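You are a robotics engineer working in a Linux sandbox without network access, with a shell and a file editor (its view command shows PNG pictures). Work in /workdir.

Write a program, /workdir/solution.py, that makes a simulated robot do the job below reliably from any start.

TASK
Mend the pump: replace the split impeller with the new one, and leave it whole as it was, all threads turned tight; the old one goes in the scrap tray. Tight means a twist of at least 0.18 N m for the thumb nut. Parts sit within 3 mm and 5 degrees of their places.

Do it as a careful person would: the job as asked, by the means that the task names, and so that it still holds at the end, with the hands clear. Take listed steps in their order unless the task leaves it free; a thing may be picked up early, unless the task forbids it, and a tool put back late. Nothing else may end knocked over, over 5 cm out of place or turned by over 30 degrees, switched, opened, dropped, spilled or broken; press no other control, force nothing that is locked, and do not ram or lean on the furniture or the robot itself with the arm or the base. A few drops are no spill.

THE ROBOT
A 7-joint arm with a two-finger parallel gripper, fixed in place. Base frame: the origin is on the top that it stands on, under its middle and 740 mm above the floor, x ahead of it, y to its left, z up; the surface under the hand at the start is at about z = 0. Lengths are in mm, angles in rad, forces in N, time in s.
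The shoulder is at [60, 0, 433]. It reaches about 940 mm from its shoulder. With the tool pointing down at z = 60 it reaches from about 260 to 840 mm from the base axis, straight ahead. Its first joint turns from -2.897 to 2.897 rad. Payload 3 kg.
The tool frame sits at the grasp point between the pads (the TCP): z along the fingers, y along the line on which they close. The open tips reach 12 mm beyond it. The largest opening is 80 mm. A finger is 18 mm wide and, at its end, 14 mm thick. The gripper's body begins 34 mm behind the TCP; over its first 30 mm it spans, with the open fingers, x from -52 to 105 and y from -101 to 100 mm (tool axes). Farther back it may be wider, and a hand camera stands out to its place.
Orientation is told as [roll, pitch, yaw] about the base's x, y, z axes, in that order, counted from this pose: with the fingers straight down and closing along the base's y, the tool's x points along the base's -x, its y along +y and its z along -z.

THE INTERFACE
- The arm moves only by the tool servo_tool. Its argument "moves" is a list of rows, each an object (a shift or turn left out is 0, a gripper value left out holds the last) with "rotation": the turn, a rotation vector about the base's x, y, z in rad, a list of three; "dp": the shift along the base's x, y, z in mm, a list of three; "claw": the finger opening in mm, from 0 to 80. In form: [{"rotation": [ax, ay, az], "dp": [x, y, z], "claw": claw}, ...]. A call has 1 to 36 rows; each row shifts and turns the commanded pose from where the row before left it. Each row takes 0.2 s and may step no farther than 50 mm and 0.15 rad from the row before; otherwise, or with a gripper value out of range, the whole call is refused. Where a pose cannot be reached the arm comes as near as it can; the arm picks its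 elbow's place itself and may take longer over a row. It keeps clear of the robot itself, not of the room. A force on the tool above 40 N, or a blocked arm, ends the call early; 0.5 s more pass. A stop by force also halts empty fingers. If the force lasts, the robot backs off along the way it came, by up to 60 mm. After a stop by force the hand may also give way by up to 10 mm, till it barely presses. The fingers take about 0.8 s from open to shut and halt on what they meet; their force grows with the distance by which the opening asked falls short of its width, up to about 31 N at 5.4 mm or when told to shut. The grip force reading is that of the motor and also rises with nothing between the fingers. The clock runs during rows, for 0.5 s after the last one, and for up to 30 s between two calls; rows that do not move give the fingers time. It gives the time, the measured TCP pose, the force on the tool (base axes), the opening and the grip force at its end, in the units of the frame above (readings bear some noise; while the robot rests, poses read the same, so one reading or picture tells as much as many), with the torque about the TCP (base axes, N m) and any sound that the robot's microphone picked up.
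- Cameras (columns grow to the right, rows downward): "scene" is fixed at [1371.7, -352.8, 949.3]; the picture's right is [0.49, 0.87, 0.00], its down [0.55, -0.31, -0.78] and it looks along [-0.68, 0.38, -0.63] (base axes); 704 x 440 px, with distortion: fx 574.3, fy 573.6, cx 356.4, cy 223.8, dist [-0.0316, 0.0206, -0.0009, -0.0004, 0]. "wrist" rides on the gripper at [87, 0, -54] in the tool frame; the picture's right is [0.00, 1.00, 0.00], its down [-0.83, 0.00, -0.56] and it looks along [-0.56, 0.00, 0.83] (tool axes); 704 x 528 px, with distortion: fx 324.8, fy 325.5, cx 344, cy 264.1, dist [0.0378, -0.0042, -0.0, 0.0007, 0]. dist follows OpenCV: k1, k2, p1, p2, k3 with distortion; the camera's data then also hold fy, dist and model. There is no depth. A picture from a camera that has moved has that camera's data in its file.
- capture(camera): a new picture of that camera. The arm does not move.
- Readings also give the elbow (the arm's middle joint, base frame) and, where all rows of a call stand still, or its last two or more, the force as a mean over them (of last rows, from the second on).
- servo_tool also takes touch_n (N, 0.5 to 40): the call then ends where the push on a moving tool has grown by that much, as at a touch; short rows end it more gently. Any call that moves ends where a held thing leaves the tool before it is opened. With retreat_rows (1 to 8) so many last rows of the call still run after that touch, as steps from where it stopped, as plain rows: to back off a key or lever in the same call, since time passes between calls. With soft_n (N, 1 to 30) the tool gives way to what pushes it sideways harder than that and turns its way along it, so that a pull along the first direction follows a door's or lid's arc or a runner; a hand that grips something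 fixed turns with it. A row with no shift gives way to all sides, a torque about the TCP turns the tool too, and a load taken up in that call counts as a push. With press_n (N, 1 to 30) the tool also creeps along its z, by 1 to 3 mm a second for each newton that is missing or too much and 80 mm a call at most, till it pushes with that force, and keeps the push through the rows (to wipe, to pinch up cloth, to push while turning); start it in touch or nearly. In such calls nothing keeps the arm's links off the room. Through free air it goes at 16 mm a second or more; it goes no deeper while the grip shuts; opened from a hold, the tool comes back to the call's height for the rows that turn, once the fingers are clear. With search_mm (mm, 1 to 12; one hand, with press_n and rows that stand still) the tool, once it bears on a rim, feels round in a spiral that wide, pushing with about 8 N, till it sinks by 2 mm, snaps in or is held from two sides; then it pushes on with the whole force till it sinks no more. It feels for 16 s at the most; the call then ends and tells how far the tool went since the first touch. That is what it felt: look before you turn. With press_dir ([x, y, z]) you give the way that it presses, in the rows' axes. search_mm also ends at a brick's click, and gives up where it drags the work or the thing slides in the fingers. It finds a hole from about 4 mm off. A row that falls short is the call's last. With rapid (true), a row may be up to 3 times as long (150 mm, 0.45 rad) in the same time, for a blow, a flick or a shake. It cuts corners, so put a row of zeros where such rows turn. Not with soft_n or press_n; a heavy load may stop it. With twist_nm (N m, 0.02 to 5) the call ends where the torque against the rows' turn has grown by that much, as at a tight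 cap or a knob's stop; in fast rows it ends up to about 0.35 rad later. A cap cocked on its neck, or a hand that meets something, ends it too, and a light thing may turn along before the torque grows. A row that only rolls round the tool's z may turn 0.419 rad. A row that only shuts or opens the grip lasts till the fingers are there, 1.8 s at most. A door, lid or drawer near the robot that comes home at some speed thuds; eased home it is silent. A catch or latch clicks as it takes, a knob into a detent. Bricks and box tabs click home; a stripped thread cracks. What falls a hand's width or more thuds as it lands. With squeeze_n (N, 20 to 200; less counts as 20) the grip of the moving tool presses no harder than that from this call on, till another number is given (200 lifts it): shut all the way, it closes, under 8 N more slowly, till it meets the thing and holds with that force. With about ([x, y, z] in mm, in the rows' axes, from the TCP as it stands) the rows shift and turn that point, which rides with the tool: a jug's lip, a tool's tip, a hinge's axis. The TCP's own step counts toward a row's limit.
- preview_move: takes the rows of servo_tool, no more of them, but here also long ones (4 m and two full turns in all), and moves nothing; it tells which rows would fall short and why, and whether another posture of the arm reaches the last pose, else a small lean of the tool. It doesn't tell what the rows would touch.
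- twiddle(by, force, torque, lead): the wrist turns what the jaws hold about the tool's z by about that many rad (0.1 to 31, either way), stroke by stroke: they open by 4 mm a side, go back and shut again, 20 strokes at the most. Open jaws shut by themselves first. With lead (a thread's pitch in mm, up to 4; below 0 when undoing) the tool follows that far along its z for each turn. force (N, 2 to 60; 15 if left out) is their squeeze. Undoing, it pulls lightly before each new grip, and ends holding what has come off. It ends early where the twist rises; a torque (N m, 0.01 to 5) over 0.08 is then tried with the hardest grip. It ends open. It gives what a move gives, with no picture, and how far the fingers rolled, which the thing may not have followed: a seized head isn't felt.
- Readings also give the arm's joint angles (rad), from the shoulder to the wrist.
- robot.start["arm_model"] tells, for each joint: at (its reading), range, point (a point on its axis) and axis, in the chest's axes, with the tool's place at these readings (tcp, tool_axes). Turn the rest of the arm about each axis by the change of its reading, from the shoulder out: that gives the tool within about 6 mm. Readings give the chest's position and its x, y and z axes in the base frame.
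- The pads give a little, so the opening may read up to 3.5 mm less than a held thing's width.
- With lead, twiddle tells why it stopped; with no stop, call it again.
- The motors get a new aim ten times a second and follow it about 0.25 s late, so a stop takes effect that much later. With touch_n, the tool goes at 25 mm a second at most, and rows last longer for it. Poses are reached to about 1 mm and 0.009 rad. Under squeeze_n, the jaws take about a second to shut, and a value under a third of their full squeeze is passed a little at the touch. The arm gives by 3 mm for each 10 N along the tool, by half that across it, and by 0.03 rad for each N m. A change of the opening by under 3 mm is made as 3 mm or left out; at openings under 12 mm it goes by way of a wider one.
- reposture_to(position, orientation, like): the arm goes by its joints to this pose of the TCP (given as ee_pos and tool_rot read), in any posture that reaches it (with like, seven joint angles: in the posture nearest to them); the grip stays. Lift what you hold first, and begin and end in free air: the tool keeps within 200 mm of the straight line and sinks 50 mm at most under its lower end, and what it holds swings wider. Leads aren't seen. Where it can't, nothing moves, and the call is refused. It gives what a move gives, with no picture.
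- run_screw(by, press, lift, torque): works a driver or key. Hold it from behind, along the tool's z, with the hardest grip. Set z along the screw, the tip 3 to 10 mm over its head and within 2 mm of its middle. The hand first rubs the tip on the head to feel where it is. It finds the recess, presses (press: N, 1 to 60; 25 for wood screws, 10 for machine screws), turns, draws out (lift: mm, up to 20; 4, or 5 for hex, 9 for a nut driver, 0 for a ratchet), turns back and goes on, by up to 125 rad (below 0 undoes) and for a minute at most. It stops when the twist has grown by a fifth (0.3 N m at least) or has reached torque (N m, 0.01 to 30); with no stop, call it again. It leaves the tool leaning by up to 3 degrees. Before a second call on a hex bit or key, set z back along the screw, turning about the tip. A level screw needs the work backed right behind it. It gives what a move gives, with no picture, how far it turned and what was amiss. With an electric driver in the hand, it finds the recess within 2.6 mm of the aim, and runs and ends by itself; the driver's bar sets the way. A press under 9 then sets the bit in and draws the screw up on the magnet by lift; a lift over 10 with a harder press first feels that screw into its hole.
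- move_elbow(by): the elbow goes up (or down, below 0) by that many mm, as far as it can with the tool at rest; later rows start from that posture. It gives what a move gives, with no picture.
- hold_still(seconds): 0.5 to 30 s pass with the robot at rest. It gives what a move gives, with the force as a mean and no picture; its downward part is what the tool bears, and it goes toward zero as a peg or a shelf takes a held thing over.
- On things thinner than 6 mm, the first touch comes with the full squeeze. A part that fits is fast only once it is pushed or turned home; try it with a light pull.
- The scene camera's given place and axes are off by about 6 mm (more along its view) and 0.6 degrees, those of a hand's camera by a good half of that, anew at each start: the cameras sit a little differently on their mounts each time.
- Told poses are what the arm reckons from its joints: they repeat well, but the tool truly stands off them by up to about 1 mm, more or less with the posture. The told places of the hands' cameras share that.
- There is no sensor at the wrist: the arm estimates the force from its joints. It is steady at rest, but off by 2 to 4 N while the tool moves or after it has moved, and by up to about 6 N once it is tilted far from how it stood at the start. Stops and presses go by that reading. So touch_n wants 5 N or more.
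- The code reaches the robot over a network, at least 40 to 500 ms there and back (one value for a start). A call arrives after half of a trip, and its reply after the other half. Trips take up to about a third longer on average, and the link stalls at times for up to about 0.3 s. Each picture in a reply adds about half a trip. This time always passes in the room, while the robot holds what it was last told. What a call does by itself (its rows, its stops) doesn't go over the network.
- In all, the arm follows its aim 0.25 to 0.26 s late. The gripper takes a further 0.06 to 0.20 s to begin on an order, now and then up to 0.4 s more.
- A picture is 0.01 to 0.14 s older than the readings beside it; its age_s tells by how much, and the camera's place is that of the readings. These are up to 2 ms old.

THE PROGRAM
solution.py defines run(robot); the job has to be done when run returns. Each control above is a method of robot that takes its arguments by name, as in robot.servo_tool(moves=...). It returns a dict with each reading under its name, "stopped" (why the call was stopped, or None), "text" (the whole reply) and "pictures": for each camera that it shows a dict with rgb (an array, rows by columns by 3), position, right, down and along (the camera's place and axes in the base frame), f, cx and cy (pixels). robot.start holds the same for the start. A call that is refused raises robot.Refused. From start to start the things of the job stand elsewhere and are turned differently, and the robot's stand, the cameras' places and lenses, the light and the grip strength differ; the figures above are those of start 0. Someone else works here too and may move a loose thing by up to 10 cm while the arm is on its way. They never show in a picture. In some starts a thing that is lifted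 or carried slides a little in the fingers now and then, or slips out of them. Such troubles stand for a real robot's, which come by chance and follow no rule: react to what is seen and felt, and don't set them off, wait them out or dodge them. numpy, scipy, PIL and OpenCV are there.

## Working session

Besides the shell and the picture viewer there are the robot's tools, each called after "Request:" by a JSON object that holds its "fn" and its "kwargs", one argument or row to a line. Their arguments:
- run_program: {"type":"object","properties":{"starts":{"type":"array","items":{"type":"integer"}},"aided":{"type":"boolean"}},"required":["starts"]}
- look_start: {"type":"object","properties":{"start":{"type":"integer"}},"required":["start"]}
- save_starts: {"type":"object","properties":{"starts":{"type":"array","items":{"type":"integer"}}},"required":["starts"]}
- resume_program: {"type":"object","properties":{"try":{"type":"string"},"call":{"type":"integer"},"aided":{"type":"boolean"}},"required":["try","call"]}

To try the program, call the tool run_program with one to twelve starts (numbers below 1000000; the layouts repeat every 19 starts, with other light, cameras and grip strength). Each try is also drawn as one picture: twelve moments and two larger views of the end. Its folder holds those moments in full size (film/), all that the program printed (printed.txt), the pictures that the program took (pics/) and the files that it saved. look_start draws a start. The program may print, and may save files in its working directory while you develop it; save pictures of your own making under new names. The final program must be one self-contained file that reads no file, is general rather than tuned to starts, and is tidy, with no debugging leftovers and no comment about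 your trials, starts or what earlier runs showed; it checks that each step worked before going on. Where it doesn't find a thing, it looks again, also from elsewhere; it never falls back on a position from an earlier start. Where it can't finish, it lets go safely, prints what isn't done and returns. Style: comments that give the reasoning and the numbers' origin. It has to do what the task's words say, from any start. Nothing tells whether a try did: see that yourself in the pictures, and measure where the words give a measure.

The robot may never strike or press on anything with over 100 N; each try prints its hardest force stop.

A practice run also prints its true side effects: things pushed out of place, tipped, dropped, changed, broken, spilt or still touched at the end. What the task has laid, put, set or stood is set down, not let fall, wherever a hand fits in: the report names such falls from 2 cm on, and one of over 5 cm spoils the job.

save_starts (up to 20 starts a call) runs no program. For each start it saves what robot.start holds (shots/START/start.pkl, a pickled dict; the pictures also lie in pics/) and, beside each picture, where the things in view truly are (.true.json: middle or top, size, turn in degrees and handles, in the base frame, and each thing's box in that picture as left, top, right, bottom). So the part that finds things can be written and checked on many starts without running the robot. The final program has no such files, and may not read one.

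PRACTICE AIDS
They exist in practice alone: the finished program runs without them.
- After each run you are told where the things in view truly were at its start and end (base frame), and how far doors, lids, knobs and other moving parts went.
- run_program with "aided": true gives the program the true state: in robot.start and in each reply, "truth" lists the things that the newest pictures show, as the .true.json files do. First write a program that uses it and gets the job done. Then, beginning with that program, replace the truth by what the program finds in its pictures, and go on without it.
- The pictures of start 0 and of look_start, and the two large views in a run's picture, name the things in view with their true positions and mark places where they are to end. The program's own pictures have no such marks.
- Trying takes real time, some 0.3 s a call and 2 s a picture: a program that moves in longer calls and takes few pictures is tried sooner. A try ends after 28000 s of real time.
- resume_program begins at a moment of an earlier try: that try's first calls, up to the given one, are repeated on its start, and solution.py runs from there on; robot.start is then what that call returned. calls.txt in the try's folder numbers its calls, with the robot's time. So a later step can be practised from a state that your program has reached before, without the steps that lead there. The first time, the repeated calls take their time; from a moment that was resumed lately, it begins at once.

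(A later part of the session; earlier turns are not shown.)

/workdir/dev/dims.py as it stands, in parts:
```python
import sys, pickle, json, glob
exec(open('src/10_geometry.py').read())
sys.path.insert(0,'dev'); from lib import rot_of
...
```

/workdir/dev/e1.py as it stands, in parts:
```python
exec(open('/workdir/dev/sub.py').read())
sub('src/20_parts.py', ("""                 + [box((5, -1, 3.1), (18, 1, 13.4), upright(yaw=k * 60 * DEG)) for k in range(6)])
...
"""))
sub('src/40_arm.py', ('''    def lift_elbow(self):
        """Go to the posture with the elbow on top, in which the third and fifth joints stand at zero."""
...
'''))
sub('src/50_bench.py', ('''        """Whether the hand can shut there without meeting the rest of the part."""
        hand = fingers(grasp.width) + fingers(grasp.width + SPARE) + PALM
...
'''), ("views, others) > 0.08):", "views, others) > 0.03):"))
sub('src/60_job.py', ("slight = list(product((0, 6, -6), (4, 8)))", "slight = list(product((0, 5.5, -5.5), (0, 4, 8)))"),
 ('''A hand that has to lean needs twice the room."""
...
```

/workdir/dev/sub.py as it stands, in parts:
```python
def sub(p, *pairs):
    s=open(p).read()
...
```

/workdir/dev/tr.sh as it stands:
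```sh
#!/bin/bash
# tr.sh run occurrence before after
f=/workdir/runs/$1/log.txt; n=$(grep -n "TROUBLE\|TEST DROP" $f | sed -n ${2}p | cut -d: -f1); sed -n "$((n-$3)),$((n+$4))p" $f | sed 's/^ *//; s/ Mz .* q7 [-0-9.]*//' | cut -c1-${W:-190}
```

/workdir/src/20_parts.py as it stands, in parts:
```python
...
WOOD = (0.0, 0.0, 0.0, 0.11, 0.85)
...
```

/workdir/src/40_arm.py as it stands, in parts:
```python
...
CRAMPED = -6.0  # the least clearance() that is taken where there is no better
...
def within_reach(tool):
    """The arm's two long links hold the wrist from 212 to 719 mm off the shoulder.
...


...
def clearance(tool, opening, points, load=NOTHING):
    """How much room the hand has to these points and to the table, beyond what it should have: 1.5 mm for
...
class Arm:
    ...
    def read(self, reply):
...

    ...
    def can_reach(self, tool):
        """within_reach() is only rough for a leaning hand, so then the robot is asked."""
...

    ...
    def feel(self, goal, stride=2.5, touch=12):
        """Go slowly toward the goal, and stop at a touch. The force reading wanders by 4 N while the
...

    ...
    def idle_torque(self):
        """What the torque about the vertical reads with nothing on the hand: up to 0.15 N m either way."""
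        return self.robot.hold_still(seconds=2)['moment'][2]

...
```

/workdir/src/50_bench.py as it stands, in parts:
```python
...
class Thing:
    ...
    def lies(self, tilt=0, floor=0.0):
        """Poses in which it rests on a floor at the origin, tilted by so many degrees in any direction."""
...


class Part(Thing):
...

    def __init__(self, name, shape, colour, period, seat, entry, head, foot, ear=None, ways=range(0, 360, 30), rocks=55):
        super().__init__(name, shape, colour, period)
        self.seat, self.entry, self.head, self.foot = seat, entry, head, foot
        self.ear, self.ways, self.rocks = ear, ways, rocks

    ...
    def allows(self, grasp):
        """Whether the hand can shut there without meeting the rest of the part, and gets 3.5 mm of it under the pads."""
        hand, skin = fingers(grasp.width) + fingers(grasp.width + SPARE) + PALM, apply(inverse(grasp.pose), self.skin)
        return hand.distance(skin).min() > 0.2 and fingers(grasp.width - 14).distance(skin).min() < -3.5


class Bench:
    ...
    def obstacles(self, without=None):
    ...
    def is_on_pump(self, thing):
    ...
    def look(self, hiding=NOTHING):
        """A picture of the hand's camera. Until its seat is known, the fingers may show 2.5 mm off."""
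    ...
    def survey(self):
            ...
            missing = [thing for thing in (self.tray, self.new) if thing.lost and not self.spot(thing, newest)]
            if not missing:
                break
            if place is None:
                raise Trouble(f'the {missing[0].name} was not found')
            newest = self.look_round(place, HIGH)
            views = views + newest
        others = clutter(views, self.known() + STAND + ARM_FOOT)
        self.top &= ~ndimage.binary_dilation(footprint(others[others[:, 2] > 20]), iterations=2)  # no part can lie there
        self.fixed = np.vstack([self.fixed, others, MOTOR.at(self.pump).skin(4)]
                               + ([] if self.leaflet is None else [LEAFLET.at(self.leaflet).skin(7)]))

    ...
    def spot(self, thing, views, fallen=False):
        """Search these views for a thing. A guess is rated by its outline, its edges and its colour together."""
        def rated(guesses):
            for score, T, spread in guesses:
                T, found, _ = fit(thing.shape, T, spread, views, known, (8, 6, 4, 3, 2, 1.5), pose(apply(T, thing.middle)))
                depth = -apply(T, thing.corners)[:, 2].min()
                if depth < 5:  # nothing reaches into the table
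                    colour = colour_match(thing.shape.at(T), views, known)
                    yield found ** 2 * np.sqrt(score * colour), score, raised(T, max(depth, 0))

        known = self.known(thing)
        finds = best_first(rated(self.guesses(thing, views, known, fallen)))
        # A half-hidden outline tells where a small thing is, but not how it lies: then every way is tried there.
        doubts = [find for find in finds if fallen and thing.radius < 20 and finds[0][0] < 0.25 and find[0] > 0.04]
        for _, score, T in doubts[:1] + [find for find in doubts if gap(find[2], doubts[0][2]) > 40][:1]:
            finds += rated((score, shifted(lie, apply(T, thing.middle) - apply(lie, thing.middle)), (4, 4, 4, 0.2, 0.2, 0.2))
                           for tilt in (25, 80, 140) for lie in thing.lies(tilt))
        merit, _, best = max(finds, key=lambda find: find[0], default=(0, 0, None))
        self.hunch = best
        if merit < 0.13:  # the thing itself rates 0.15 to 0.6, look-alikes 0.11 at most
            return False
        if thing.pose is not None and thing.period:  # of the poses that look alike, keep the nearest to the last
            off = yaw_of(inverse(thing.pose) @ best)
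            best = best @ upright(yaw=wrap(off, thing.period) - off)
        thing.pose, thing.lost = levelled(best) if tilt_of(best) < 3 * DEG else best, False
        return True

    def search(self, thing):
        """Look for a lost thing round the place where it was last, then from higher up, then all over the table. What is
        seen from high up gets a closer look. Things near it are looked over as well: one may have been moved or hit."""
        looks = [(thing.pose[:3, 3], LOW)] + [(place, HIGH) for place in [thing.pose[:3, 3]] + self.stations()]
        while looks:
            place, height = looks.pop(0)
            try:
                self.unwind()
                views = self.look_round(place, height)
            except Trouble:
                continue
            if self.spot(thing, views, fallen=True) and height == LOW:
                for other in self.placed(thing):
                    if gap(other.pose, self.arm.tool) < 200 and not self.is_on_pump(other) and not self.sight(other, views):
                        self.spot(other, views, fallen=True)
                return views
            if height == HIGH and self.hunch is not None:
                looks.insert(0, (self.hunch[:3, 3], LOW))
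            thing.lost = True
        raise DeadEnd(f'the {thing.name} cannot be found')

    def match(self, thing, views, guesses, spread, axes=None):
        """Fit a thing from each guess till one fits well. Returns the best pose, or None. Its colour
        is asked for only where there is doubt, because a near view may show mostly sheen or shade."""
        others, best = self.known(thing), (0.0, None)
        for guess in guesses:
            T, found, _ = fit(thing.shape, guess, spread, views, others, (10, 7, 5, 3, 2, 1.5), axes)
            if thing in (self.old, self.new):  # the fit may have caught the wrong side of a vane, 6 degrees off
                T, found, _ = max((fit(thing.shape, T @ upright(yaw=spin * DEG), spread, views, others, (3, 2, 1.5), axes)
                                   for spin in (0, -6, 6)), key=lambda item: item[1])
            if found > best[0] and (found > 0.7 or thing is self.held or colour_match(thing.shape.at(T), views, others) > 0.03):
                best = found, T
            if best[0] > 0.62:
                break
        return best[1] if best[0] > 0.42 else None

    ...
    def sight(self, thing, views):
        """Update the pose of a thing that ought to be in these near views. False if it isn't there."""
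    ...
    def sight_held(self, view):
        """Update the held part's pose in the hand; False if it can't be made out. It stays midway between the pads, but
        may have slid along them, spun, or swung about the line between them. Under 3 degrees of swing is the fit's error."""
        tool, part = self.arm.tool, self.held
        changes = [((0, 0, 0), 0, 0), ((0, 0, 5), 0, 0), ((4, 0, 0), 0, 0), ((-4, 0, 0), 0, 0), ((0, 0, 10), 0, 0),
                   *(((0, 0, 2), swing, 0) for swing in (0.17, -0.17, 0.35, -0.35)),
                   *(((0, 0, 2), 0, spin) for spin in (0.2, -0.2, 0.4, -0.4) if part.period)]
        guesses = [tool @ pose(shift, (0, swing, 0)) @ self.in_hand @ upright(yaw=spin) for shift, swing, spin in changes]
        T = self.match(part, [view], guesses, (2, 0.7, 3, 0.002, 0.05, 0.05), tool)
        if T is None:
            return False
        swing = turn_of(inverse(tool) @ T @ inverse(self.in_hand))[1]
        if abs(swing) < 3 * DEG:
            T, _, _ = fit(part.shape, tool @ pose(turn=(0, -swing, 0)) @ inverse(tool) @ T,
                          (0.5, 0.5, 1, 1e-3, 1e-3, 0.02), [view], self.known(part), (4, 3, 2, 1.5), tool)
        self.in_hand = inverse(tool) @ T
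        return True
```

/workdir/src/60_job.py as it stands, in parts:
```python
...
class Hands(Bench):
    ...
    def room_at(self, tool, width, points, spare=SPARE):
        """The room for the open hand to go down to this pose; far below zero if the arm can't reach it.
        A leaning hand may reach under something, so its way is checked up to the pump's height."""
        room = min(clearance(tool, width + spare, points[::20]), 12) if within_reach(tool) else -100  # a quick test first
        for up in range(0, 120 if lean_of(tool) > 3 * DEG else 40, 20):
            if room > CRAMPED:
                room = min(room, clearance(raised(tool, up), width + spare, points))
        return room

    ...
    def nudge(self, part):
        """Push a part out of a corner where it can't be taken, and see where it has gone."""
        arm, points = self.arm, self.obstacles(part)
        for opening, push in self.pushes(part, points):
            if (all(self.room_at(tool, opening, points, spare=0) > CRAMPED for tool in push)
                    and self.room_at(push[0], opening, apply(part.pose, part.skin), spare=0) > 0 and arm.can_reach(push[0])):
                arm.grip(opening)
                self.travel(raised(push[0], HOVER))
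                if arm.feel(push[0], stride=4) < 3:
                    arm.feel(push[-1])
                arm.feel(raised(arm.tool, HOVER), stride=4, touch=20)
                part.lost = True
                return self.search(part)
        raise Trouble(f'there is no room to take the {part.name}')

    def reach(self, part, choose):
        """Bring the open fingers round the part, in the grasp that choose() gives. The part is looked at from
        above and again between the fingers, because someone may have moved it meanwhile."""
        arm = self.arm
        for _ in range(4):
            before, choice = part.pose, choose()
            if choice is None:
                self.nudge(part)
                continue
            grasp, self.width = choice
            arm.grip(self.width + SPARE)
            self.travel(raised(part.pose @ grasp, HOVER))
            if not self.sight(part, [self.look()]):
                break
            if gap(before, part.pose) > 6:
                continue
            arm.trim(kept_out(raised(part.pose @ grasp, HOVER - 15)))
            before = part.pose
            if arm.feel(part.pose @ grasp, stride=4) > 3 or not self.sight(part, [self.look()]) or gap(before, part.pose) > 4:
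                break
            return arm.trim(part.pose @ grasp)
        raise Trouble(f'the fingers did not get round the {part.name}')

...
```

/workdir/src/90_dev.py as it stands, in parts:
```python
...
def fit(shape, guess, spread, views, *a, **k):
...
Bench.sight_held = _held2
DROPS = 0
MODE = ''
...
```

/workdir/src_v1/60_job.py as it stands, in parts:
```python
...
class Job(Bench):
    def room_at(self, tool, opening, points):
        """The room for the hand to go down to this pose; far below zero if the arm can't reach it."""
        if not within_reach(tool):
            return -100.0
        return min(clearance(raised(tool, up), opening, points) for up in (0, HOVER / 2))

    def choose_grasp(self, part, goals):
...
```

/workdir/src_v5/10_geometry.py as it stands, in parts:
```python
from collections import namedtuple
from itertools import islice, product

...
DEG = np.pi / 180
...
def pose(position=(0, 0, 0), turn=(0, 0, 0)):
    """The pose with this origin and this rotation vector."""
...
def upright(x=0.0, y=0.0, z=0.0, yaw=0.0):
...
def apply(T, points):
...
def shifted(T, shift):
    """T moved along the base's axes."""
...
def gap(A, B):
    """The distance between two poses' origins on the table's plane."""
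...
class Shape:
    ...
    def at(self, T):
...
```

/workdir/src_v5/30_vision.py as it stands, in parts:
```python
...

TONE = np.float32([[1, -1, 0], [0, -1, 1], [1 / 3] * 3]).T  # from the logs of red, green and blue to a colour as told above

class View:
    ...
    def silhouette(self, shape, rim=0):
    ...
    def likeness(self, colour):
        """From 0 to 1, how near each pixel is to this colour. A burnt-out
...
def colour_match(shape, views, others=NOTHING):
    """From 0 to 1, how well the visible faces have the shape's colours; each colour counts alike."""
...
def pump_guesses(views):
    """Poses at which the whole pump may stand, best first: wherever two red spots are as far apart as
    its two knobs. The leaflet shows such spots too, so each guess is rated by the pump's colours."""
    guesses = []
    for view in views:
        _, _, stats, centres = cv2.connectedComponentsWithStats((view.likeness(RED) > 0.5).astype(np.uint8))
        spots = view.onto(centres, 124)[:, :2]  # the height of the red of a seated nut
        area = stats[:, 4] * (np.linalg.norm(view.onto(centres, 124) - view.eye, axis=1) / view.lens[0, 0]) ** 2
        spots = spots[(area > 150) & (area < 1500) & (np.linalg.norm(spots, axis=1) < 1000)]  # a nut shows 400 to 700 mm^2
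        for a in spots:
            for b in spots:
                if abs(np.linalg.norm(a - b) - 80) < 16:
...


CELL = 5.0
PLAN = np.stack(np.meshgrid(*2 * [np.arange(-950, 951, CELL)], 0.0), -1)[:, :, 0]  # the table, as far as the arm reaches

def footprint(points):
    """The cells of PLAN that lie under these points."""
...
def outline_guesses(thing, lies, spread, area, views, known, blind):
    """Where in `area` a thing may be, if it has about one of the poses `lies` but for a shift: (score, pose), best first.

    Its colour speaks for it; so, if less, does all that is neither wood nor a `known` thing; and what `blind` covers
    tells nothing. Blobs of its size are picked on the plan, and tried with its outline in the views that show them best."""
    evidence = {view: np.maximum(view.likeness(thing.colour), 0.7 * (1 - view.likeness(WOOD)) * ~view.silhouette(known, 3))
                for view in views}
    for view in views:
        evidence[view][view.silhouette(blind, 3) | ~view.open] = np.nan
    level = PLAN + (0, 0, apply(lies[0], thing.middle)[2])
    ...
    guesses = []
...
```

```bash
cd /workdir; cat > dev/e2.py <<'E'
exec(open('/workdir/dev/sub.py').read())
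sub('src/10_geometry.py', ("from collections import namedtuple\n", '''"""Mend the drain pump: swap its split impeller for the new one.

The steps are those of the leaflet. Both thumb nuts are unscrewed; they, the cover and the chamber are set aside;
the split impeller goes into the scrap tray and the new one onto the shaft; then all is put back and turned tight.

Everything is found in the hand camera's pictures: a thing's colour suggests where it is, and a model of its edges
is then fitted there. Each part is looked at again just before it is taken, in the hand, and after it is let go.
A step that fails raises Trouble; the part is then looked for, whichever way up it lies, and the step is repeated.
"""

from collections import namedtuple
'''))
sub('src/30_vision.py',
 ("TONE = np.float32([[1, -1, 0], [0, -1, 1], [1 / 3] * 3]).T  # from the logs of red, green and blue to a colour as told above",
  "TONE = np.float32([[1, -1, 0], [0, -1, 1], [1 / 3] * 3]).T  # from the logs of red, green and blue to a colour"),
 ("        spots = spots[(area > 150) & (area < 1500) & (np.linalg.norm(spots, axis=1) < 1000)]  # a nut shows 400 to 700 mm^2",
  "        spots = spots[(area > 150) & (area < 1500) & (np.linalg.norm(spots, axis=1) < 1000)]  # a nut: 400 to 700 mm^2"),
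 ("CELL = 5.0\nPLAN = np.stack(np.meshgrid(*2 * [np.arange(-950, 951, CELL)], 0.0), -1)[:, :, 0]  # the table, as far as the arm reaches",
  "# A plan of the table in square cells, as far as the arm reaches.\nCELL = 5.0\nPLAN = np.stack(np.meshgrid(*2 * [np.arange(-950, 951, CELL)], 0.0), -1)[:, :, 0]"),
 ('''    """Where in `area` a thing may be, if it has about one of the poses `lies` but for a shift: (score, pose), best first.

    Its colour speaks for it; so, if less, does all that is neither wood nor a `known` thing; and what `blind` covers
    tells nothing. Blobs of its size are picked on the plan, and tried with its outline in the views that show them best."""
    evidence = {view: np.maximum(view.likeness(thing.colour), 0.7 * (1 - view.likeness(WOOD)) * ~view.silhouette(known, 3))
                for view in views}
    for view in views:
''', '''    """Where in `area` a thing may be, if it lies about as in one of `lies`: (score, pose), best first.

    Its colour speaks for it; so, if less, does all that is neither wood nor a `known` thing; and what
    `blind` covers tells nothing. Blobs of its size are picked on the plan, and tried with its outline
    in the views that show them best."""
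    evidence = {}
    for view in views:
        strange = (1 - view.likeness(WOOD)) * ~view.silhouette(known, 3)
        evidence[view] = np.maximum(view.likeness(thing.colour), 0.7 * strange)
'''))
sub('src/40_arm.py', ("up to 0.15 N m either way", "up to 0.3 N m either way"))
sub('src/50_bench.py',
 ("period, seat, entry, head, foot, ear=None, ways=range(0, 360, 30), rocks=55):", "period, seat, entry, head, foot,\n                 ear=None, ways=range(0, 360, 30), rocks=55):"),
 ("Whether the hand can shut there without meeting the rest of the part, and gets 3.5 mm of it under the pads.",
  "Whether the hand can shut there, with 3.5 mm of the part under its pads and clear of the rest."),
 ("        self.top &= ~ndimage.binary_dilation(footprint(others[others[:, 2] > 20]), iterations=2)  # no part can lie there",
  "        # No part can lie where something else stands.\n        self.top &= ~ndimage.binary_dilation(footprint(others[others[:, 2] > 20]), iterations=2)"),
 ("                T, found, _ = fit(thing.shape, T, spread, views, known, (8, 6, 4, 3, 2, 1.5), pose(apply(T, thing.middle)))",
  "                axes = pose(apply(T, thing.middle))\n                T, found, _ = fit(thing.shape, T, spread, views, known, (8, 6, 4, 3, 2, 1.5), axes)"),
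 ('''            finds += rated((score, shifted(lie, apply(T, thing.middle) - apply(lie, thing.middle)), (4, 4, 4, 0.2, 0.2, 0.2))
                           for tilt in (25, 80, 140) for lie in thing.lies(tilt))
''', '''            middle = apply(T, thing.middle)
            finds += rated((score, shifted(lie, middle - apply(lie, thing.middle)), (4, 4, 4, 0.2, 0.2, 0.2))
                           for tilt in (25, 80, 140) for lie in thing.lies(tilt))
'''),
 ('''        """Look for a lost thing round the place where it was last, then from higher up, then all over the table. What is
        seen from high up gets a closer look. Things near it are looked over as well: one may have been moved or hit."""
''', '''        """Look for a lost thing round the place where it was last, then from higher up, then all over the table.
        What is seen from high up gets a closer look. Things near it are looked over too: one may have been hit."""
'''),
 ('''                    if gap(other.pose, self.arm.tool) < 200 and not self.is_on_pump(other) and not self.sight(other, views):
''', '''                    near = gap(other.pose, self.arm.tool) < 200 and not self.is_on_pump(other)
                    if near and not self.sight(other, views):
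'''),
 ('''                T, found, _ = max((fit(thing.shape, T @ upright(yaw=spin * DEG), spread, views, others, (3, 2, 1.5), axes)
                                   for spin in (0, -6, 6)), key=lambda item: item[1])
            if found > best[0] and (found > 0.7 or thing is self.held or colour_match(thing.shape.at(T), views, others) > 0.03):
                best = found, T
''', '''                spun = [T @ upright(yaw=spin * DEG) for spin in (0, -6, 6)]
                T, found, _ = max((fit(thing.shape, U, spread, views, others, (3, 2, 1.5), axes) for U in spun),
                                  key=lambda item: item[1])
            sure = found > 0.7 or thing is self.held
            if found > best[0] and (sure or colour_match(thing.shape.at(T), views, others) > 0.03):
                best = found, T
'''),
 ('''        """Update the held part's pose in the hand; False if it can't be made out. It stays midway between the pads, but
        may have slid along them, spun, or swung about the line between them. Under 3 degrees of swing is the fit's error."""
''', '''        """Update the held part's pose in the hand; False if it can't be made out. It stays midway
        between the pads, but may have slid along them, spun, or swung about the line between them.
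        A swing of under 3 degrees is taken for the fit's error."""
'''),
 ('''        guesses = [tool @ pose(shift, (0, swing, 0)) @ self.in_hand @ upright(yaw=spin) for shift, swing, spin in changes]
''', '''        guesses = [tool @ pose(shift, (0, swing, 0)) @ self.in_hand @ upright(yaw=spin)
                   for shift, swing, spin in changes]
'''))
sub('src/60_job.py',
 ('''        room = min(clearance(tool, width + spare, points[::20]), 12) if within_reach(tool) else -100  # a quick test first
''', '''        if not within_reach(tool):
            return -100
        room = min(clearance(tool, width + spare, points[::20]), 12)  # a quick test, which spares most of the others
'''),
 ('''            if (all(self.room_at(tool, opening, points, spare=0) > CRAMPED for tool in push)
                    and self.room_at(push[0], opening, apply(part.pose, part.skin), spare=0) > 0 and arm.can_reach(push[0])):
''', '''            if (all(self.room_at(tool, opening, points, spare=0) > CRAMPED for tool in push)
                    and self.room_at(push[0], opening, skin, spare=0) > 0 and arm.can_reach(push[0])):
'''),
 ("        arm, points = self.arm, self.obstacles(part)\n        for opening, push", "        arm, points, skin = self.arm, self.obstacles(part), apply(part.pose, part.skin)\n        for opening, push"),
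 ('''            before = part.pose
            if arm.feel(part.pose @ grasp, stride=4) > 3 or not self.sight(part, [self.look()]) or gap(before, part.pose) > 4:
                break
''', '''            before, short = part.pose, arm.feel(part.pose @ grasp, stride=4)
            if short > 3 or not self.sight(part, [self.look()]) or gap(before, part.pose) > 4:
                break
'''))
E
python3 dev/e2.py; awk 'length>120{print FILENAME":"FNR": "length}' src/[1-8]*.py; sed -i "s/^DROPS = 0/DROPS = 2/" src/90_dev.py; ./build.sh
```

```text
1857 solution.py
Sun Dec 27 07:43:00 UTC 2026
```

Request:
{"fn": "run_program", "kwargs": {
  "starts": [212,213,214,215,216,217,218,219,220,221,222,223],
  "aided": true
}}

```text
start 212: the program ran to its end; ended at 886 s after 396 calls; force stops 0; side effects: none; picture: runs/041_start212/film.png
truly, at the start (base frame, mm): new impeller middle [83.0, 553.0, 11.0], turned -170.0 degrees; pump chamber middle [150.0, 496.0, 83.0], turned 45.0 degrees; inlet cover middle [145.0, 491.0, 106.0], turned 45.0 degrees; thumb nut middle [145.0, 531.0, 118.0], turned 45.0 degrees; thumb nut middle [145.0, 451.0, 118.0], turned 45.0 degrees; split impeller middle [145.0, 491.0, 84.0], turned 45.0 degrees; scrap tray top [221.0, 657.0, 4.0], turned 91.0 degrees; pump leaflet middle [-8.0, 741.0, 133.0], turned 53.0 degrees; scrap tray middle [221.0, 657.0, 15.0], turned 91.0 degrees
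truly, at the end (base frame, mm): new impeller middle [145.0, 491.0, 84.0], turned 164.0 degrees; pump chamber middle [150.0, 497.0, 83.0], turned 45.0 degrees; inlet cover middle [145.0, 492.0, 106.0], turned 45.0 degrees; thumb nut middle [145.0, 531.0, 118.0], turned -70.0 degrees; thumb nut middle [145.0, 451.0, 118.0], turned -35.0 degrees; split impeller middle [220.0, 658.0, 15.0], turned 40.0 degrees; scrap tray top [221.0, 657.0, 4.0], turned 91.0 degrees; scrap tray middle [221.0, 657.0, 15.0], turned 91.0 degrees; pump leaflet middle [-8.0, 741.0, 133.0], turned 53.0 degrees; purple cotton reel middle [449.0, 442.0, 28.0], turned 44.0 degrees
TEST DROP pump chamber [339. 350. 145.]
! carry test drop
The pump is mended.

start 213: the program ran to its end; ended at 914 s after 397 calls; force stops 0; side effects: none; picture: runs/041_start213/film.png
truly, at the start (base frame, mm): new impeller middle [255.0, 562.0, 11.0], turned -81.0 degrees; pump chamber middle [185.0, 461.0, 83.0], turned 45.0 degrees; inlet cover middle [180.0, 456.0, 106.0], turned 45.0 degrees; thumb nut middle [180.0, 496.0, 118.0], turned 45.0 degrees; thumb nut middle [180.0, 416.0, 118.0], turned 45.0 degrees; scrap tray top [373.0, 506.0, 4.0], turned 91.0 degrees; pump leaflet middle [76.0, 655.0, 133.0], turned 60.0 degrees
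truly, at the end (base frame, mm): new impeller middle [180.0, 456.0, 84.0], turned -76.0 degrees; pump chamber middle [186.0, 460.0, 83.0], turned 45.0 degrees; inlet cover middle [181.0, 455.0, 106.0], turned 45.0 degrees; thumb nut middle [180.0, 496.0, 118.0], turned -77.0 degrees; thumb nut middle [180.0, 416.0, 118.0], turned 68.0 degrees; split impeller middle [376.0, 509.0, 15.0], turned 19.0 degrees; scrap tray top [373.0, 506.0, 4.0], turned 91.0 degrees; pump leaflet middle [76.0, 655.0, 133.0], turned 60.0 degrees; scrap tray middle [373.0, 506.0, 15.0], turned 91.0 degrees; purple cotton reel middle [484.0, 407.0, 28.0], turned 44.0 degrees
TEST DROP thumb nut [222. 403. 172.]
! carry test drop
TEST DROP inlet cover [380. 355. 143.]
! carry test drop
The pump is mended.

start 214: the program ran to its end; ended at 1011 s after 443 calls; force stops 0; side effects: none; picture: runs/041_start214/film.png
truly, at the start (base frame, mm): new impeller middle [456.0, 304.0, 11.0], turned -102.0 degrees; pump chamber middle [362.0, 426.0, 83.0], turned 45.0 degrees; inlet cover middle [357.0, 421.0, 106.0], turned 45.0 degrees; thumb nut middle [357.0, 461.0, 118.0], turned 45.0 degrees; thumb nut middle [357.0, 381.0, 118.0], turned 45.0 degrees; split impeller middle [357.0, 421.0, 84.0], turned 45.0 degrees; scrap tray top [619.0, 549.0, 4.0], turned -124.0 degrees; pump leaflet middle [139.0, 503.0, 133.0], turned 57.0 degrees; purple cotton reel middle [661.0, 371.0, 28.0], turned 44.0 degrees
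truly, at the end (base frame, mm): new impeller middle [357.0, 420.0, 84.0], turned -135.0 degrees; pump chamber middle [362.0, 425.0, 83.0], turned 45.0 degrees; inlet cover middle [357.0, 421.0, 106.0], turned 45.0 degrees; thumb nut middle [357.0, 461.0, 118.0], turned 56.0 degrees; thumb nut middle [357.0, 381.0, 118.0], turned -62.0 degrees; split impeller middle [610.0, 539.0, 15.0], turned 160.0 degrees; scrap tray top [619.0, 549.0, 4.0], turned -124.0 degrees; pump leaflet middle [139.0, 503.0, 133.0], turned 57.0 degrees; purple cotton reel middle [661.0, 371.0, 28.0], turned 44.0 degrees; scrap tray middle [619.0, 549.0, 15.0], turned -124.0 degrees
TEST DROP new impeller [418. 350. 145.]
! carry test drop
TEST DROP new impeller [419. 350.  57.]
! carry test drop
! carry the arm did not get where it was sent (stopped in row 12: the held thing le
The pump is mended.

start 215: the program ran to its end; ended at 874 s after 375 calls; force stops 0; side effects: none; picture: runs/041_start215/film.png
truly, at the start (base frame, mm): new impeller middle [787.0, 40.0, 11.0], turned 151.0 degrees; pump chamber middle [557.0, 145.0, 83.0], turned 0.0 degrees; inlet cover middle [550.0, 145.0, 106.0], turned 0.0 degrees; thumb nut middle [578.0, 173.0, 118.0], turned 0.0 degrees; thumb nut middle [522.0, 116.0, 118.0], turned 0.0 degrees; split impeller middle [550.0, 145.0, 84.0], turned 0.0 degrees; scrap tray top [719.0, 212.0, 4.0], turned 110.0 degrees; pump leaflet middle [640.0, 438.0, 133.0], turned 5.0 degrees; scrap tray middle [719.0, 212.0, 15.0], turned 110.0 degrees
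truly, at the end (base frame, mm): new impeller middle [550.0, 144.0, 84.0], turned 180.0 degrees; pump chamber middle [557.0, 145.0, 83.0], turned 0.0 degrees; inlet cover middle [550.0, 145.0, 106.0], turned 0.0 degrees; thumb nut middle [578.0, 173.0, 118.0], turned -105.0 degrees; thumb nut middle [522.0, 116.0, 118.0], turned -130.0 degrees; split impeller middle [720.0, 211.0, 15.0], turned 1.0 degrees; scrap tray top [719.0, 212.0, 4.0], turned 110.0 degrees; scrap tray middle [719.0, 212.0, 15.0], turned 110.0 degrees; pump leaflet middle [640.0, 438.0, 133.0], turned 5.0 degrees; purple cotton reel middle [730.0, -105.0, 28.0], turned -1.0 degrees
TEST DROP thumb nut [550.   5. 118.]
! carry test drop
TEST DROP inlet cover [654.  10.  90.]
! carry test drop
The pump is mended.

start 216: the program ran to its end; ended at 2259 s after 992 calls; force stops 0; side effects: none; picture: runs/041_start216/film.png
truly, at the start (base frame, mm): new impeller middle [636.0, 106.0, 11.0], turned 77.0 degrees; pump chamber middle [507.0, 245.0, 83.0], turned 0.0 degrees; inlet cover middle [500.0, 245.0, 106.0], turned 0.0 degrees; thumb nut middle [528.0, 273.0, 118.0], turned 0.0 degrees; thumb nut middle [472.0, 217.0, 118.0], turned 0.0 degrees; scrap tray top [798.0, 188.0, 4.0], turned 29.0 degrees; green cotton reel middle [320.0, -85.0, 28.0], turned -3.0 degrees; purple cotton reel middle [680.0, -5.0, 28.0], turned -1.0 degrees
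truly, at the end (base frame, mm): new impeller middle [500.0, 245.0, 84.0], turned 120.0 degrees; pump chamber middle [507.0, 244.0, 83.0], turned 0.0 degrees; inlet cover middle [68.0, 425.0, 17.0], turned 117.0 degrees; thumb nut middle [482.0, 33.0, 16.0], turned 146.0 degrees; thumb nut middle [336.0, 247.0, 16.0], turned -159.0 degrees; split impeller middle [796.0, 188.0, 15.0], turned -20.0 degrees; scrap tray top [798.0, 188.0, 4.0], turned 29.0 degrees
TEST DROP inlet cover [481. 216. 161.]
! carry test drop
TEST DROP pump chamber [390. 110. 128.]
! carry test drop
! put_on the inlet cover cannot be held so that it fits
! reach the fingers did not get round the inlet cover
! reach the fingers did not get round the inlet cover
! reach the fingers did not get round the inlet cover
! reach the fingers did not get round the inlet cover
! reach the fingers did not get round the inlet cover
! reach the fingers did not get round the inlet cover
! reach the fingers did not get round the inlet cover
! put_on the inlet cover cannot be held so that it fits
! put_on the inlet cover cannot be held so that it fits
! reach the fingers did not get round the inlet cover
! put_on the inlet cover cannot be held so that it fits
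Stopped, because the inlet cover cannot be held so that it fits. Not done: fit the inlet cover; fit the thumb nut; fit the thumb nut; see that the pump is whole

start 217: the program ran to its end; ended at 879 s after 406 calls; force stops 1, the hardest at 40 N; side effects: none; picture: runs/041_start217/film.png
truly, at the start (base frame, mm): new impeller middle [482.0, 300.0, 11.0], turned 132.0 degrees; pump chamber middle [507.0, 195.0, 83.0], turned 0.0 degrees; inlet cover middle [500.0, 195.0, 106.0], turned 0.0 degrees; thumb nut middle [528.0, 223.0, 118.0], turned 0.0 degrees; thumb nut middle [472.0, 167.0, 118.0], turned 0.0 degrees; scrap tray top [683.0, 250.0, 4.0], turned -99.0 degrees; green cotton reel middle [320.0, -135.0, 28.0], turned -3.0 degrees; purple cotton reel middle [680.0, -55.0, 28.0], turned -1.0 degrees
truly, at the end (base frame, mm): new impeller middle [500.0, 195.0, 84.0], turned 178.0 degrees; pump chamber middle [507.0, 196.0, 83.0], turned 0.0 degrees; inlet cover middle [501.0, 195.0, 106.0], turned 0.0 degrees; thumb nut middle [528.0, 223.0, 118.0], turned -161.0 degrees; thumb nut middle [472.0, 167.0, 118.0], turned -153.0 degrees; split impeller middle [681.0, 253.0, 15.0], turned 0.0 degrees; scrap tray top [683.0, 250.0, 4.0], turned -99.0 degrees; pump leaflet middle [429.0, 446.0, 133.0], turned 2.0 degrees; scrap tray middle [683.0, 250.0, 15.0], turned -99.0 degrees; purple cotton reel middle [680.0, -55.0, 28.0], turned -1.0 degrees
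TEST DROP inlet cover [601.  59. 144.]
! carry test drop
TEST DROP new impeller [490. 127. 159.]
! carry test drop
The pump is mended.

start 218: the program ran to its end; ended at 845 s after 405 calls; force stops 0; side effects: none; picture: runs/041_start218/film.png
truly, at the start (base frame, mm): new impeller middle [426.0, 78.0, 11.0], turned 46.0 degrees; pump chamber middle [457.0, 195.0, 83.0], turned 0.0 degrees; inlet cover middle [450.0, 195.0, 106.0], turned 0.0 degrees; thumb nut middle [478.0, 223.0, 118.0], turned 0.0 degrees; thumb nut middle [422.0, 167.0, 118.0], turned 0.0 degrees; scrap tray top [598.0, 120.0, 4.0], turned 91.0 degrees; pump leaflet middle [419.0, 457.0, 133.0], turned -10.0 degrees
truly, at the end (base frame, mm): new impeller middle [450.0, 194.0, 84.0], turned 0.0 degrees; pump chamber middle [458.0, 195.0, 83.0], turned 0.0 degrees; inlet cover middle [451.0, 195.0, 106.0], turned 0.0 degrees; thumb nut middle [478.0, 223.0, 118.0], turned -83.0 degrees; thumb nut middle [422.0, 167.0, 118.0], turned -119.0 degrees; split impeller middle [598.0, 120.0, 15.0], turned -19.0 degrees; scrap tray top [598.0, 120.0, 4.0], turned 91.0 degrees; pump leaflet middle [419.0, 457.0, 133.0], turned -10.0 degrees; scrap tray middle [598.0, 120.0, 15.0], turned 91.0 degrees; purple cotton reel middle [630.0, -55.0, 28.0], turned -1.0 degrees
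TEST DROP pump chamber [536. -94. 128.]
! carry test drop
TEST DROP split impeller [524. 158. 139.]
! carry test drop
The pump is mended.

start 219: the program ran to its end; ended at 1078 s after 473 calls; force stops 1, the hardest at 40 N; side effects: none; picture: runs/041_start219/film.png
truly, at the start (base frame, mm): new impeller middle [513.0, 268.0, 11.0], turned -40.0 degrees; pump chamber middle [507.0, 145.0, 83.0], turned 0.0 degrees; inlet cover middle [500.0, 145.0, 106.0], turned 0.0 degrees; thumb nut middle [528.0, 173.0, 118.0], turned 0.0 degrees; thumb nut middle [472.0, 117.0, 118.0], turned 0.0 degrees; split impeller middle [500.0, 145.0, 84.0], turned 0.0 degrees; scrap tray top [770.0, 21.0, 4.0], turned 162.0 degrees; pump leaflet middle [502.0, 430.0, 133.0], turned -3.0 degrees
truly, at the end (base frame, mm): new impeller middle [500.0, 145.0, 84.0], turned -60.0 degrees; pump chamber middle [507.0, 145.0, 83.0], turned 0.0 degrees; inlet cover middle [501.0, 145.0, 106.0], turned 0.0 degrees; thumb nut middle [528.0, 173.0, 118.0], turned -152.0 degrees; thumb nut middle [472.0, 117.0, 118.0], turned -68.0 degrees; split impeller middle [771.0, 22.0, 15.0], turned -26.0 degrees; scrap tray top [770.0, 21.0, 4.0], turned 162.0 degrees; pump leaflet middle [502.0, 430.0, 133.0], turned -3.0 degrees; purple cotton reel middle [680.0, -105.0, 28.0], turned -1.0 degrees; scrap tray middle [770.0, 21.0, 15.0], turned 162.0 degrees
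TEST DROP thumb nut [471. 117. 172.]
! carry test drop
! stroke the hand was stopped in turning (stopped in row 6: the force on the tool pa
TEST DROP pump chamber [400.   5. 145.]
! carry test drop
! carry the arm did not get where it was sent (stopped in row 10: the held thing le
! carry the arm did not get where it was sent (stopped in row 5: the held thing lef
The pump is mended.

start 220: the program ran to its end; ended at 879 s after 411 calls; force stops 0; side effects: none; picture: runs/041_start220/film.png
truly, at the start (base frame, mm): new impeller middle [571.0, 55.0, 11.0], turned 77.0 degrees; pump chamber middle [457.0, 145.0, 83.0], turned 0.0 degrees; inlet cover middle [450.0, 145.0, 106.0], turned 0.0 degrees; thumb nut middle [478.0, 173.0, 118.0], turned 0.0 degrees; thumb nut middle [422.0, 117.0, 118.0], turned 0.0 degrees; split impeller middle [450.0, 145.0, 84.0], turned 0.0 degrees; scrap tray top [614.0, 205.0, 4.0], turned -59.0 degrees; scrap tray middle [614.0, 205.0, 15.0], turned -59.0 degrees; purple cotton reel middle [630.0, -105.0, 28.0], turned -1.0 degrees; pump leaflet middle [446.0, 460.0, 133.0], turned 1.0 degrees
truly, at the end (base frame, mm): new impeller middle [450.0, 145.0, 84.0], turned 120.0 degrees; pump chamber middle [457.0, 145.0, 83.0], turned 0.0 degrees; inlet cover middle [449.0, 145.0, 106.0], turned 0.0 degrees; thumb nut middle [478.0, 173.0, 118.0], turned -100.0 degrees; thumb nut middle [422.0, 117.0, 118.0], turned 170.0 degrees; split impeller middle [615.0, 206.0, 15.0], turned 0.0 degrees; scrap tray top [614.0, 205.0, 4.0], turned -59.0 degrees; scrap tray middle [614.0, 205.0, 15.0], turned -59.0 degrees; pump leaflet middle [446.0, 460.0, 133.0], turned 1.0 degrees; purple cotton reel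 middle [630.0, -105.0, 28.0], turned -1.0 degrees
TEST DROP inlet cover [385. -71. 126.]
! carry test drop
TEST DROP inlet cover [408.   6. 146.]
! carry test drop
The pump is mended.

start 221: the program ran to its end; ended at 908 s after 436 calls; force stops 0; side effects: none; picture: runs/041_start221/film.png
truly, at the start (base frame, mm): new impeller middle [516.0, 199.0, 11.0], turned -76.0 degrees; pump chamber middle [457.0, 95.0, 83.0], turned 0.0 degrees; inlet cover middle [450.0, 95.0, 106.0], turned 0.0 degrees; thumb nut middle [478.0, 123.0, 118.0], turned 0.0 degrees; thumb nut middle [422.0, 67.0, 118.0], turned 0.0 degrees; split impeller middle [450.0, 95.0, 84.0], turned 0.0 degrees; scrap tray top [700.0, 155.0, 4.0], turned 0.0 degrees; pump leaflet middle [373.0, 379.0, 133.0], turned 9.0 degrees; scrap tray middle [700.0, 155.0, 15.0], turned 0.0 degrees; purple cotton reel middle [630.0, -155.0, 28.0], turned -1.0 degrees
truly, at the end (base frame, mm): new impeller middle [450.0, 95.0, 84.0], turned -120.0 degrees; pump chamber middle [457.0, 95.0, 83.0], turned 0.0 degrees; inlet cover middle [449.0, 95.0, 106.0], turned 0.0 degrees; thumb nut middle [478.0, 123.0, 118.0], turned -90.0 degrees; thumb nut middle [422.0, 67.0, 118.0], turned -176.0 degrees; split impeller middle [699.0, 151.0, 15.0], turned 1.0 degrees; scrap tray top [700.0, 155.0, 4.0], turned 0.0 degrees; pump leaflet middle [373.0, 379.0, 133.0], turned 9.0 degrees; scrap tray middle [700.0, 155.0, 15.0], turned 0.0 degrees; purple cotton reel middle [630.0, -155.0, 28.0], turned -1.0 degrees
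TEST DROP thumb nut [435.  55. 172.]
! carry test drop
TEST DROP inlet cover [574. -31. 161.]
! carry test drop
The pump is mended.

start 222: the program ran to its end; ended at 1317 s after 445 calls; force stops 12, the hardest at 55 N; side effects: none; picture: runs/041_start222/film.png
truly, at the start (base frame, mm): new impeller middle [444.0, 456.0, 11.0], turned 76.0 degrees; pump chamber middle [362.0, 355.0, 83.0], turned 45.0 degrees; inlet cover middle [357.0, 350.0, 106.0], turned 45.0 degrees; thumb nut middle [357.0, 390.0, 118.0], turned 45.0 degrees; thumb nut middle [357.0, 310.0, 118.0], turned 45.0 degrees; scrap tray top [491.0, 569.0, 4.0], turned 45.0 degrees; pump leaflet middle [186.0, 610.0, 133.0], turned 48.0 degrees; scrap tray middle [491.0, 569.0, 15.0], turned 45.0 degrees
truly, at the end (base frame, mm): new impeller middle [357.0, 350.0, 84.0], turned 102.0 degrees; pump chamber middle [378.0, 350.0, 97.0], turned 23.0 degrees; inlet cover middle [283.0, 207.0, 11.0], turned 77.0 degrees; thumb nut middle [413.0, 356.0, 22.0], turned -169.0 degrees; thumb nut middle [454.0, 250.0, 16.0], turned -101.0 degrees; split impeller middle [490.0, 569.0, 15.0], turned 40.0 degrees; scrap tray top [491.0, 569.0, 4.0], turned 45.0 degrees; purple cotton reel middle [661.0, 301.0, 28.0], turned 44.0 degrees; scrap tray middle [491.0, 569.0, 15.0], turned 45.0 degrees; pump leaflet middle [186.0, 610.0, 133.0], turned 48.0 degrees; green cotton reel middle [463.0, -11.0, 28.0], turned 42.0 degrees
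TEST DROP thumb nut [416. 306. 172.]
! carry test drop
TEST DROP new impeller [444. 455. 110.]
! carry test drop
! nudge the arm did not get where it was sent (stopped in row 12: the force on the 
! nudge the arm did not get where it was sent (stopped in row 12: the force on the 
! nudge the arm did not get where it was sent (stopped in row 12: the force on the 
! nudge the arm did not get where it was sent (stopped in row 12: the force on the 
! nudge the arm did not get where it was sent (stopped in row 12: the force on the 
! nudge the arm did not get where it was sent (stopped in row 12: the force on the 
! nudge the arm did not get where it was sent (stopped in row 12: the force on the 
! nudge the arm did not get where it was sent (stopped in row 12: the force on the 
! nudge the arm did not get where it was sent (stopped in row 12: the force on the 
! nudge the arm did not get where it was sent (stopped in row 12: the force on the 
! nudge the arm did not get where it was sent (stopped in row 12: the force on the 
! nudge the arm did not get where it was sent (stopped in row 12: the force on the 
Stopped, because the arm did not get where it was sent (stopped in row 12: the force on the tool passed its limit at 40 N (the readings are from after the stop); the commanded pose is now the measured one). Not done: fit the thumb nut; fit the thumb nut; see that the pump is whole

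start 223: the program ran to its end; ended at 812 s after 401 calls; force stops 0; side effects: none; picture: runs/041_start223/film.png
truly, at the start (base frame, mm): new impeller middle [621.0, 107.0, 11.0], turned -60.0 degrees; pump chamber middle [507.0, 145.0, 83.0], turned 0.0 degrees; inlet cover middle [500.0, 145.0, 106.0], turned 0.0 degrees; thumb nut middle [528.0, 173.0, 118.0], turned 0.0 degrees; thumb nut middle [472.0, 117.0, 118.0], turned 0.0 degrees; scrap tray top [683.0, -16.0, 4.0], turned -178.0 degrees; green cotton reel middle [320.0, -185.0, 28.0], turned -3.0 degrees; purple cotton reel middle [680.0, -105.0, 28.0], turned -1.0 degrees
truly, at the end (base frame, mm): new impeller middle [500.0, 145.0, 84.0], turned 59.0 degrees; pump chamber middle [508.0, 145.0, 83.0], turned 0.0 degrees; inlet cover middle [501.0, 145.0, 106.0], turned 0.0 degrees; thumb nut middle [528.0, 173.0, 118.0], turned -106.0 degrees; thumb nut middle [472.0, 117.0, 118.0], turned -160.0 degrees; split impeller middle [683.0, -13.0, 15.0], turned -121.0 degrees; scrap tray top [683.0, -16.0, 4.0], turned -178.0 degrees; pump leaflet middle [566.0, 320.0, 133.0], turned -1.0 degrees; scrap tray middle [683.0, -16.0, 15.0], turned -178.0 degrees; purple cotton reel middle [680.0, -105.0, 28.0], turned -1.0 degrees
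TEST DROP inlet cover [460. -17. 160.]
! carry test drop
TEST DROP new impeller [647.  82. 126.]
! carry test drop
The pump is mended.
```

```bash
cd /workdir; f=runs/041_start222/log.txt; grep -n "SPOT\|TROUBLE\|TEST\|nudge\|choose_gr" $f | sed 's/  */ /g' | cut -c1-200 | sed -n 3,22p; W=230 dev/tr.sh 041_start222 5 14 3 | cut -c1-230
```

```text
86: TEST DROP thumb nut at [415.6 306.4 171.7]
87: !! TROUBLE test drop
100: SPOT thumb nut views 4 fallen True -> True [408.9 371.5 19.1] yaw -61.8 tilt 77.8 cpu 4.2 | T [413.0, 356.0, 22.0] yaw -169.0 tilt 79 | T [357.0, 310.0, 118.0] yaw 45.0 tilt 0
186: choose_grasp(inlet cover) -> [ 0. 0. 20.] yaw 15.0 tilt 180.0 w 26.5
223: choose_grasp(pump chamber) -> [ 0. 0. 22.] yaw -135.0 tilt 180.0 w 52
260: choose_grasp(split impeller) -> [ 0. 0. 26.6] yaw -150.0 tilt 180.0 w 14
306: choose_grasp(new impeller) -> [ 0. 0. 26.6] yaw -0.0 tilt 180.0 w 14
335: TEST DROP new impeller at [444.5 455.3 109.9]
336: !! TROUBLE test drop
349: SPOT new impeller views 4 fallen True -> True [443.5 453.8 0. ] yaw 17.4 tilt 0.0 cpu 14.7 | T [443.0, 453.0, 11.0] yaw 77.0 tilt 0
368: choose_grasp(new impeller) -> [ 0. 0. 26.6] yaw -0.0 tilt 180.0 w 14
424: choose_grasp(pump chamber) -> [ 0. 0. 22.] yaw -135.0 tilt 180.0 w 52
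462: choose_grasp(inlet cover) -> [ 0. 0. 20.] yaw -165.0 tilt 180.0 w 26.5
506: choose_grasp(thumb nut) -> None
507: nudge(thumb nut) call 239 t 500.3
522: SPOT thumb nut views 4 fallen True -> True [408.9 371.2 18.8] yaw -79.2 tilt 77.5 cpu 5.4 | T [413.0, 356.0, 22.0] yaw -169.0 tilt 79 | T [454.0, 250.0, 16.0] yaw -101.0 tilt 0
525: choose_grasp(thumb nut) -> None
526: nudge(thumb nut) call 252 t 540.3
542: SPOT thumb nut views 4 fallen True -> True [409.2 371.2 18.8] yaw -63.5 tilt 77.5 cpu 5.0 | T [413.0, 356.0, 22.0] yaw -169.0 tilt 79 | T [454.0, 250.0, 16.0] yaw -101.0 tilt 0
545: choose_grasp(thumb nut) -> None
LOOK 54 (call 262) T: inlet cover [358.0, 350.0] z [96.0, 117.0] yaw 45.0 tilt 0
>263  18 [0.1 0.  0.3]  -> [409.4, 370.7, 179.8] [0.0, -0.005, 2.38] w 0.0 F [0.5, -0.7, 1.1]
LOOK 55 (call 264) T: inlet cover [358.0, 350.0] z [96.0, 117.0] yaw 45.0 tilt 0
>265  18 [ 0.6 -0.7  0.2]  -> [410.4, 368.8, 180.1] [0.002, 0.001, -2.37] w 0.0 F [0.3, 0.7, 1.7]
LOOK 56 (call 266) T: inlet cover [358.0, 350.0] z [96.0, 117.0] yaw 45.0 tilt 0
SPOT thumb nut views 4 fallen True -> True [409.2 371.2  18.8] yaw -63.5 tilt 77.5 cpu 5.0 | T [413.0, 356.0, 22.0] yaw -169.0 tilt 79 | T [454.0, 250.0, 16.0] yaw -101.0 tilt 0
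~fit 0.85 moved [ 0.1  0.  -0.1] [-0.  0.  0.]
match(thumb nut) -> [454.6 250.3  -0.1] yaw -100.0 tilt 0.0
choose_grasp(thumb nut) -> None
nudge(thumb nut) call 266 t 591.6
preview every row is in reach
>268  1 [0. 0. 0.]  -> [410.4, 368.8, 180.1] [0.002, 0.001, -2.372] w 0.0 F [0.4, 0.5, 1.7]
>269  36 [-15.8 -37.7   0. ]  -> [393.7, 332.2, 180.0] [0.495, 0.435, 0.127] w 0.0 F [1.3, -0.3, -1.3]
>270  13 [ -3.2  -7.8 -95.5]  -> [389.6, 324.4, 97.6] [0.009, 0.792, -0.775] w 0.0 F [0.7, -0.2, -0.5] ## stopped in row 12: the force on the tool passed its limit at 40 N (the readings are from after the stop); the commanded pose
!! TROUBLE the arm did not get where it was sent (stopped in row 12: the force on the tool passed its limit at 40 N (the readings are from after the stop); the commanded pose is now the measured one)
back_off(thumb nut) call 270 t 619.4
>271  1 [0. 0. 0.]  -> [395.9, 329.8, 99.3] [0.025, 0.787, -0.775] w 40.3 F [16.3, 16.9, -3.2]
>272  15 [ 0.  0. 70.] {'touch_n': 20} -> [389.6, 324.7, 168.5] [0.007, 0.792, -0.773] w 43.3 F [1.9, -0.3, -4.6]
```

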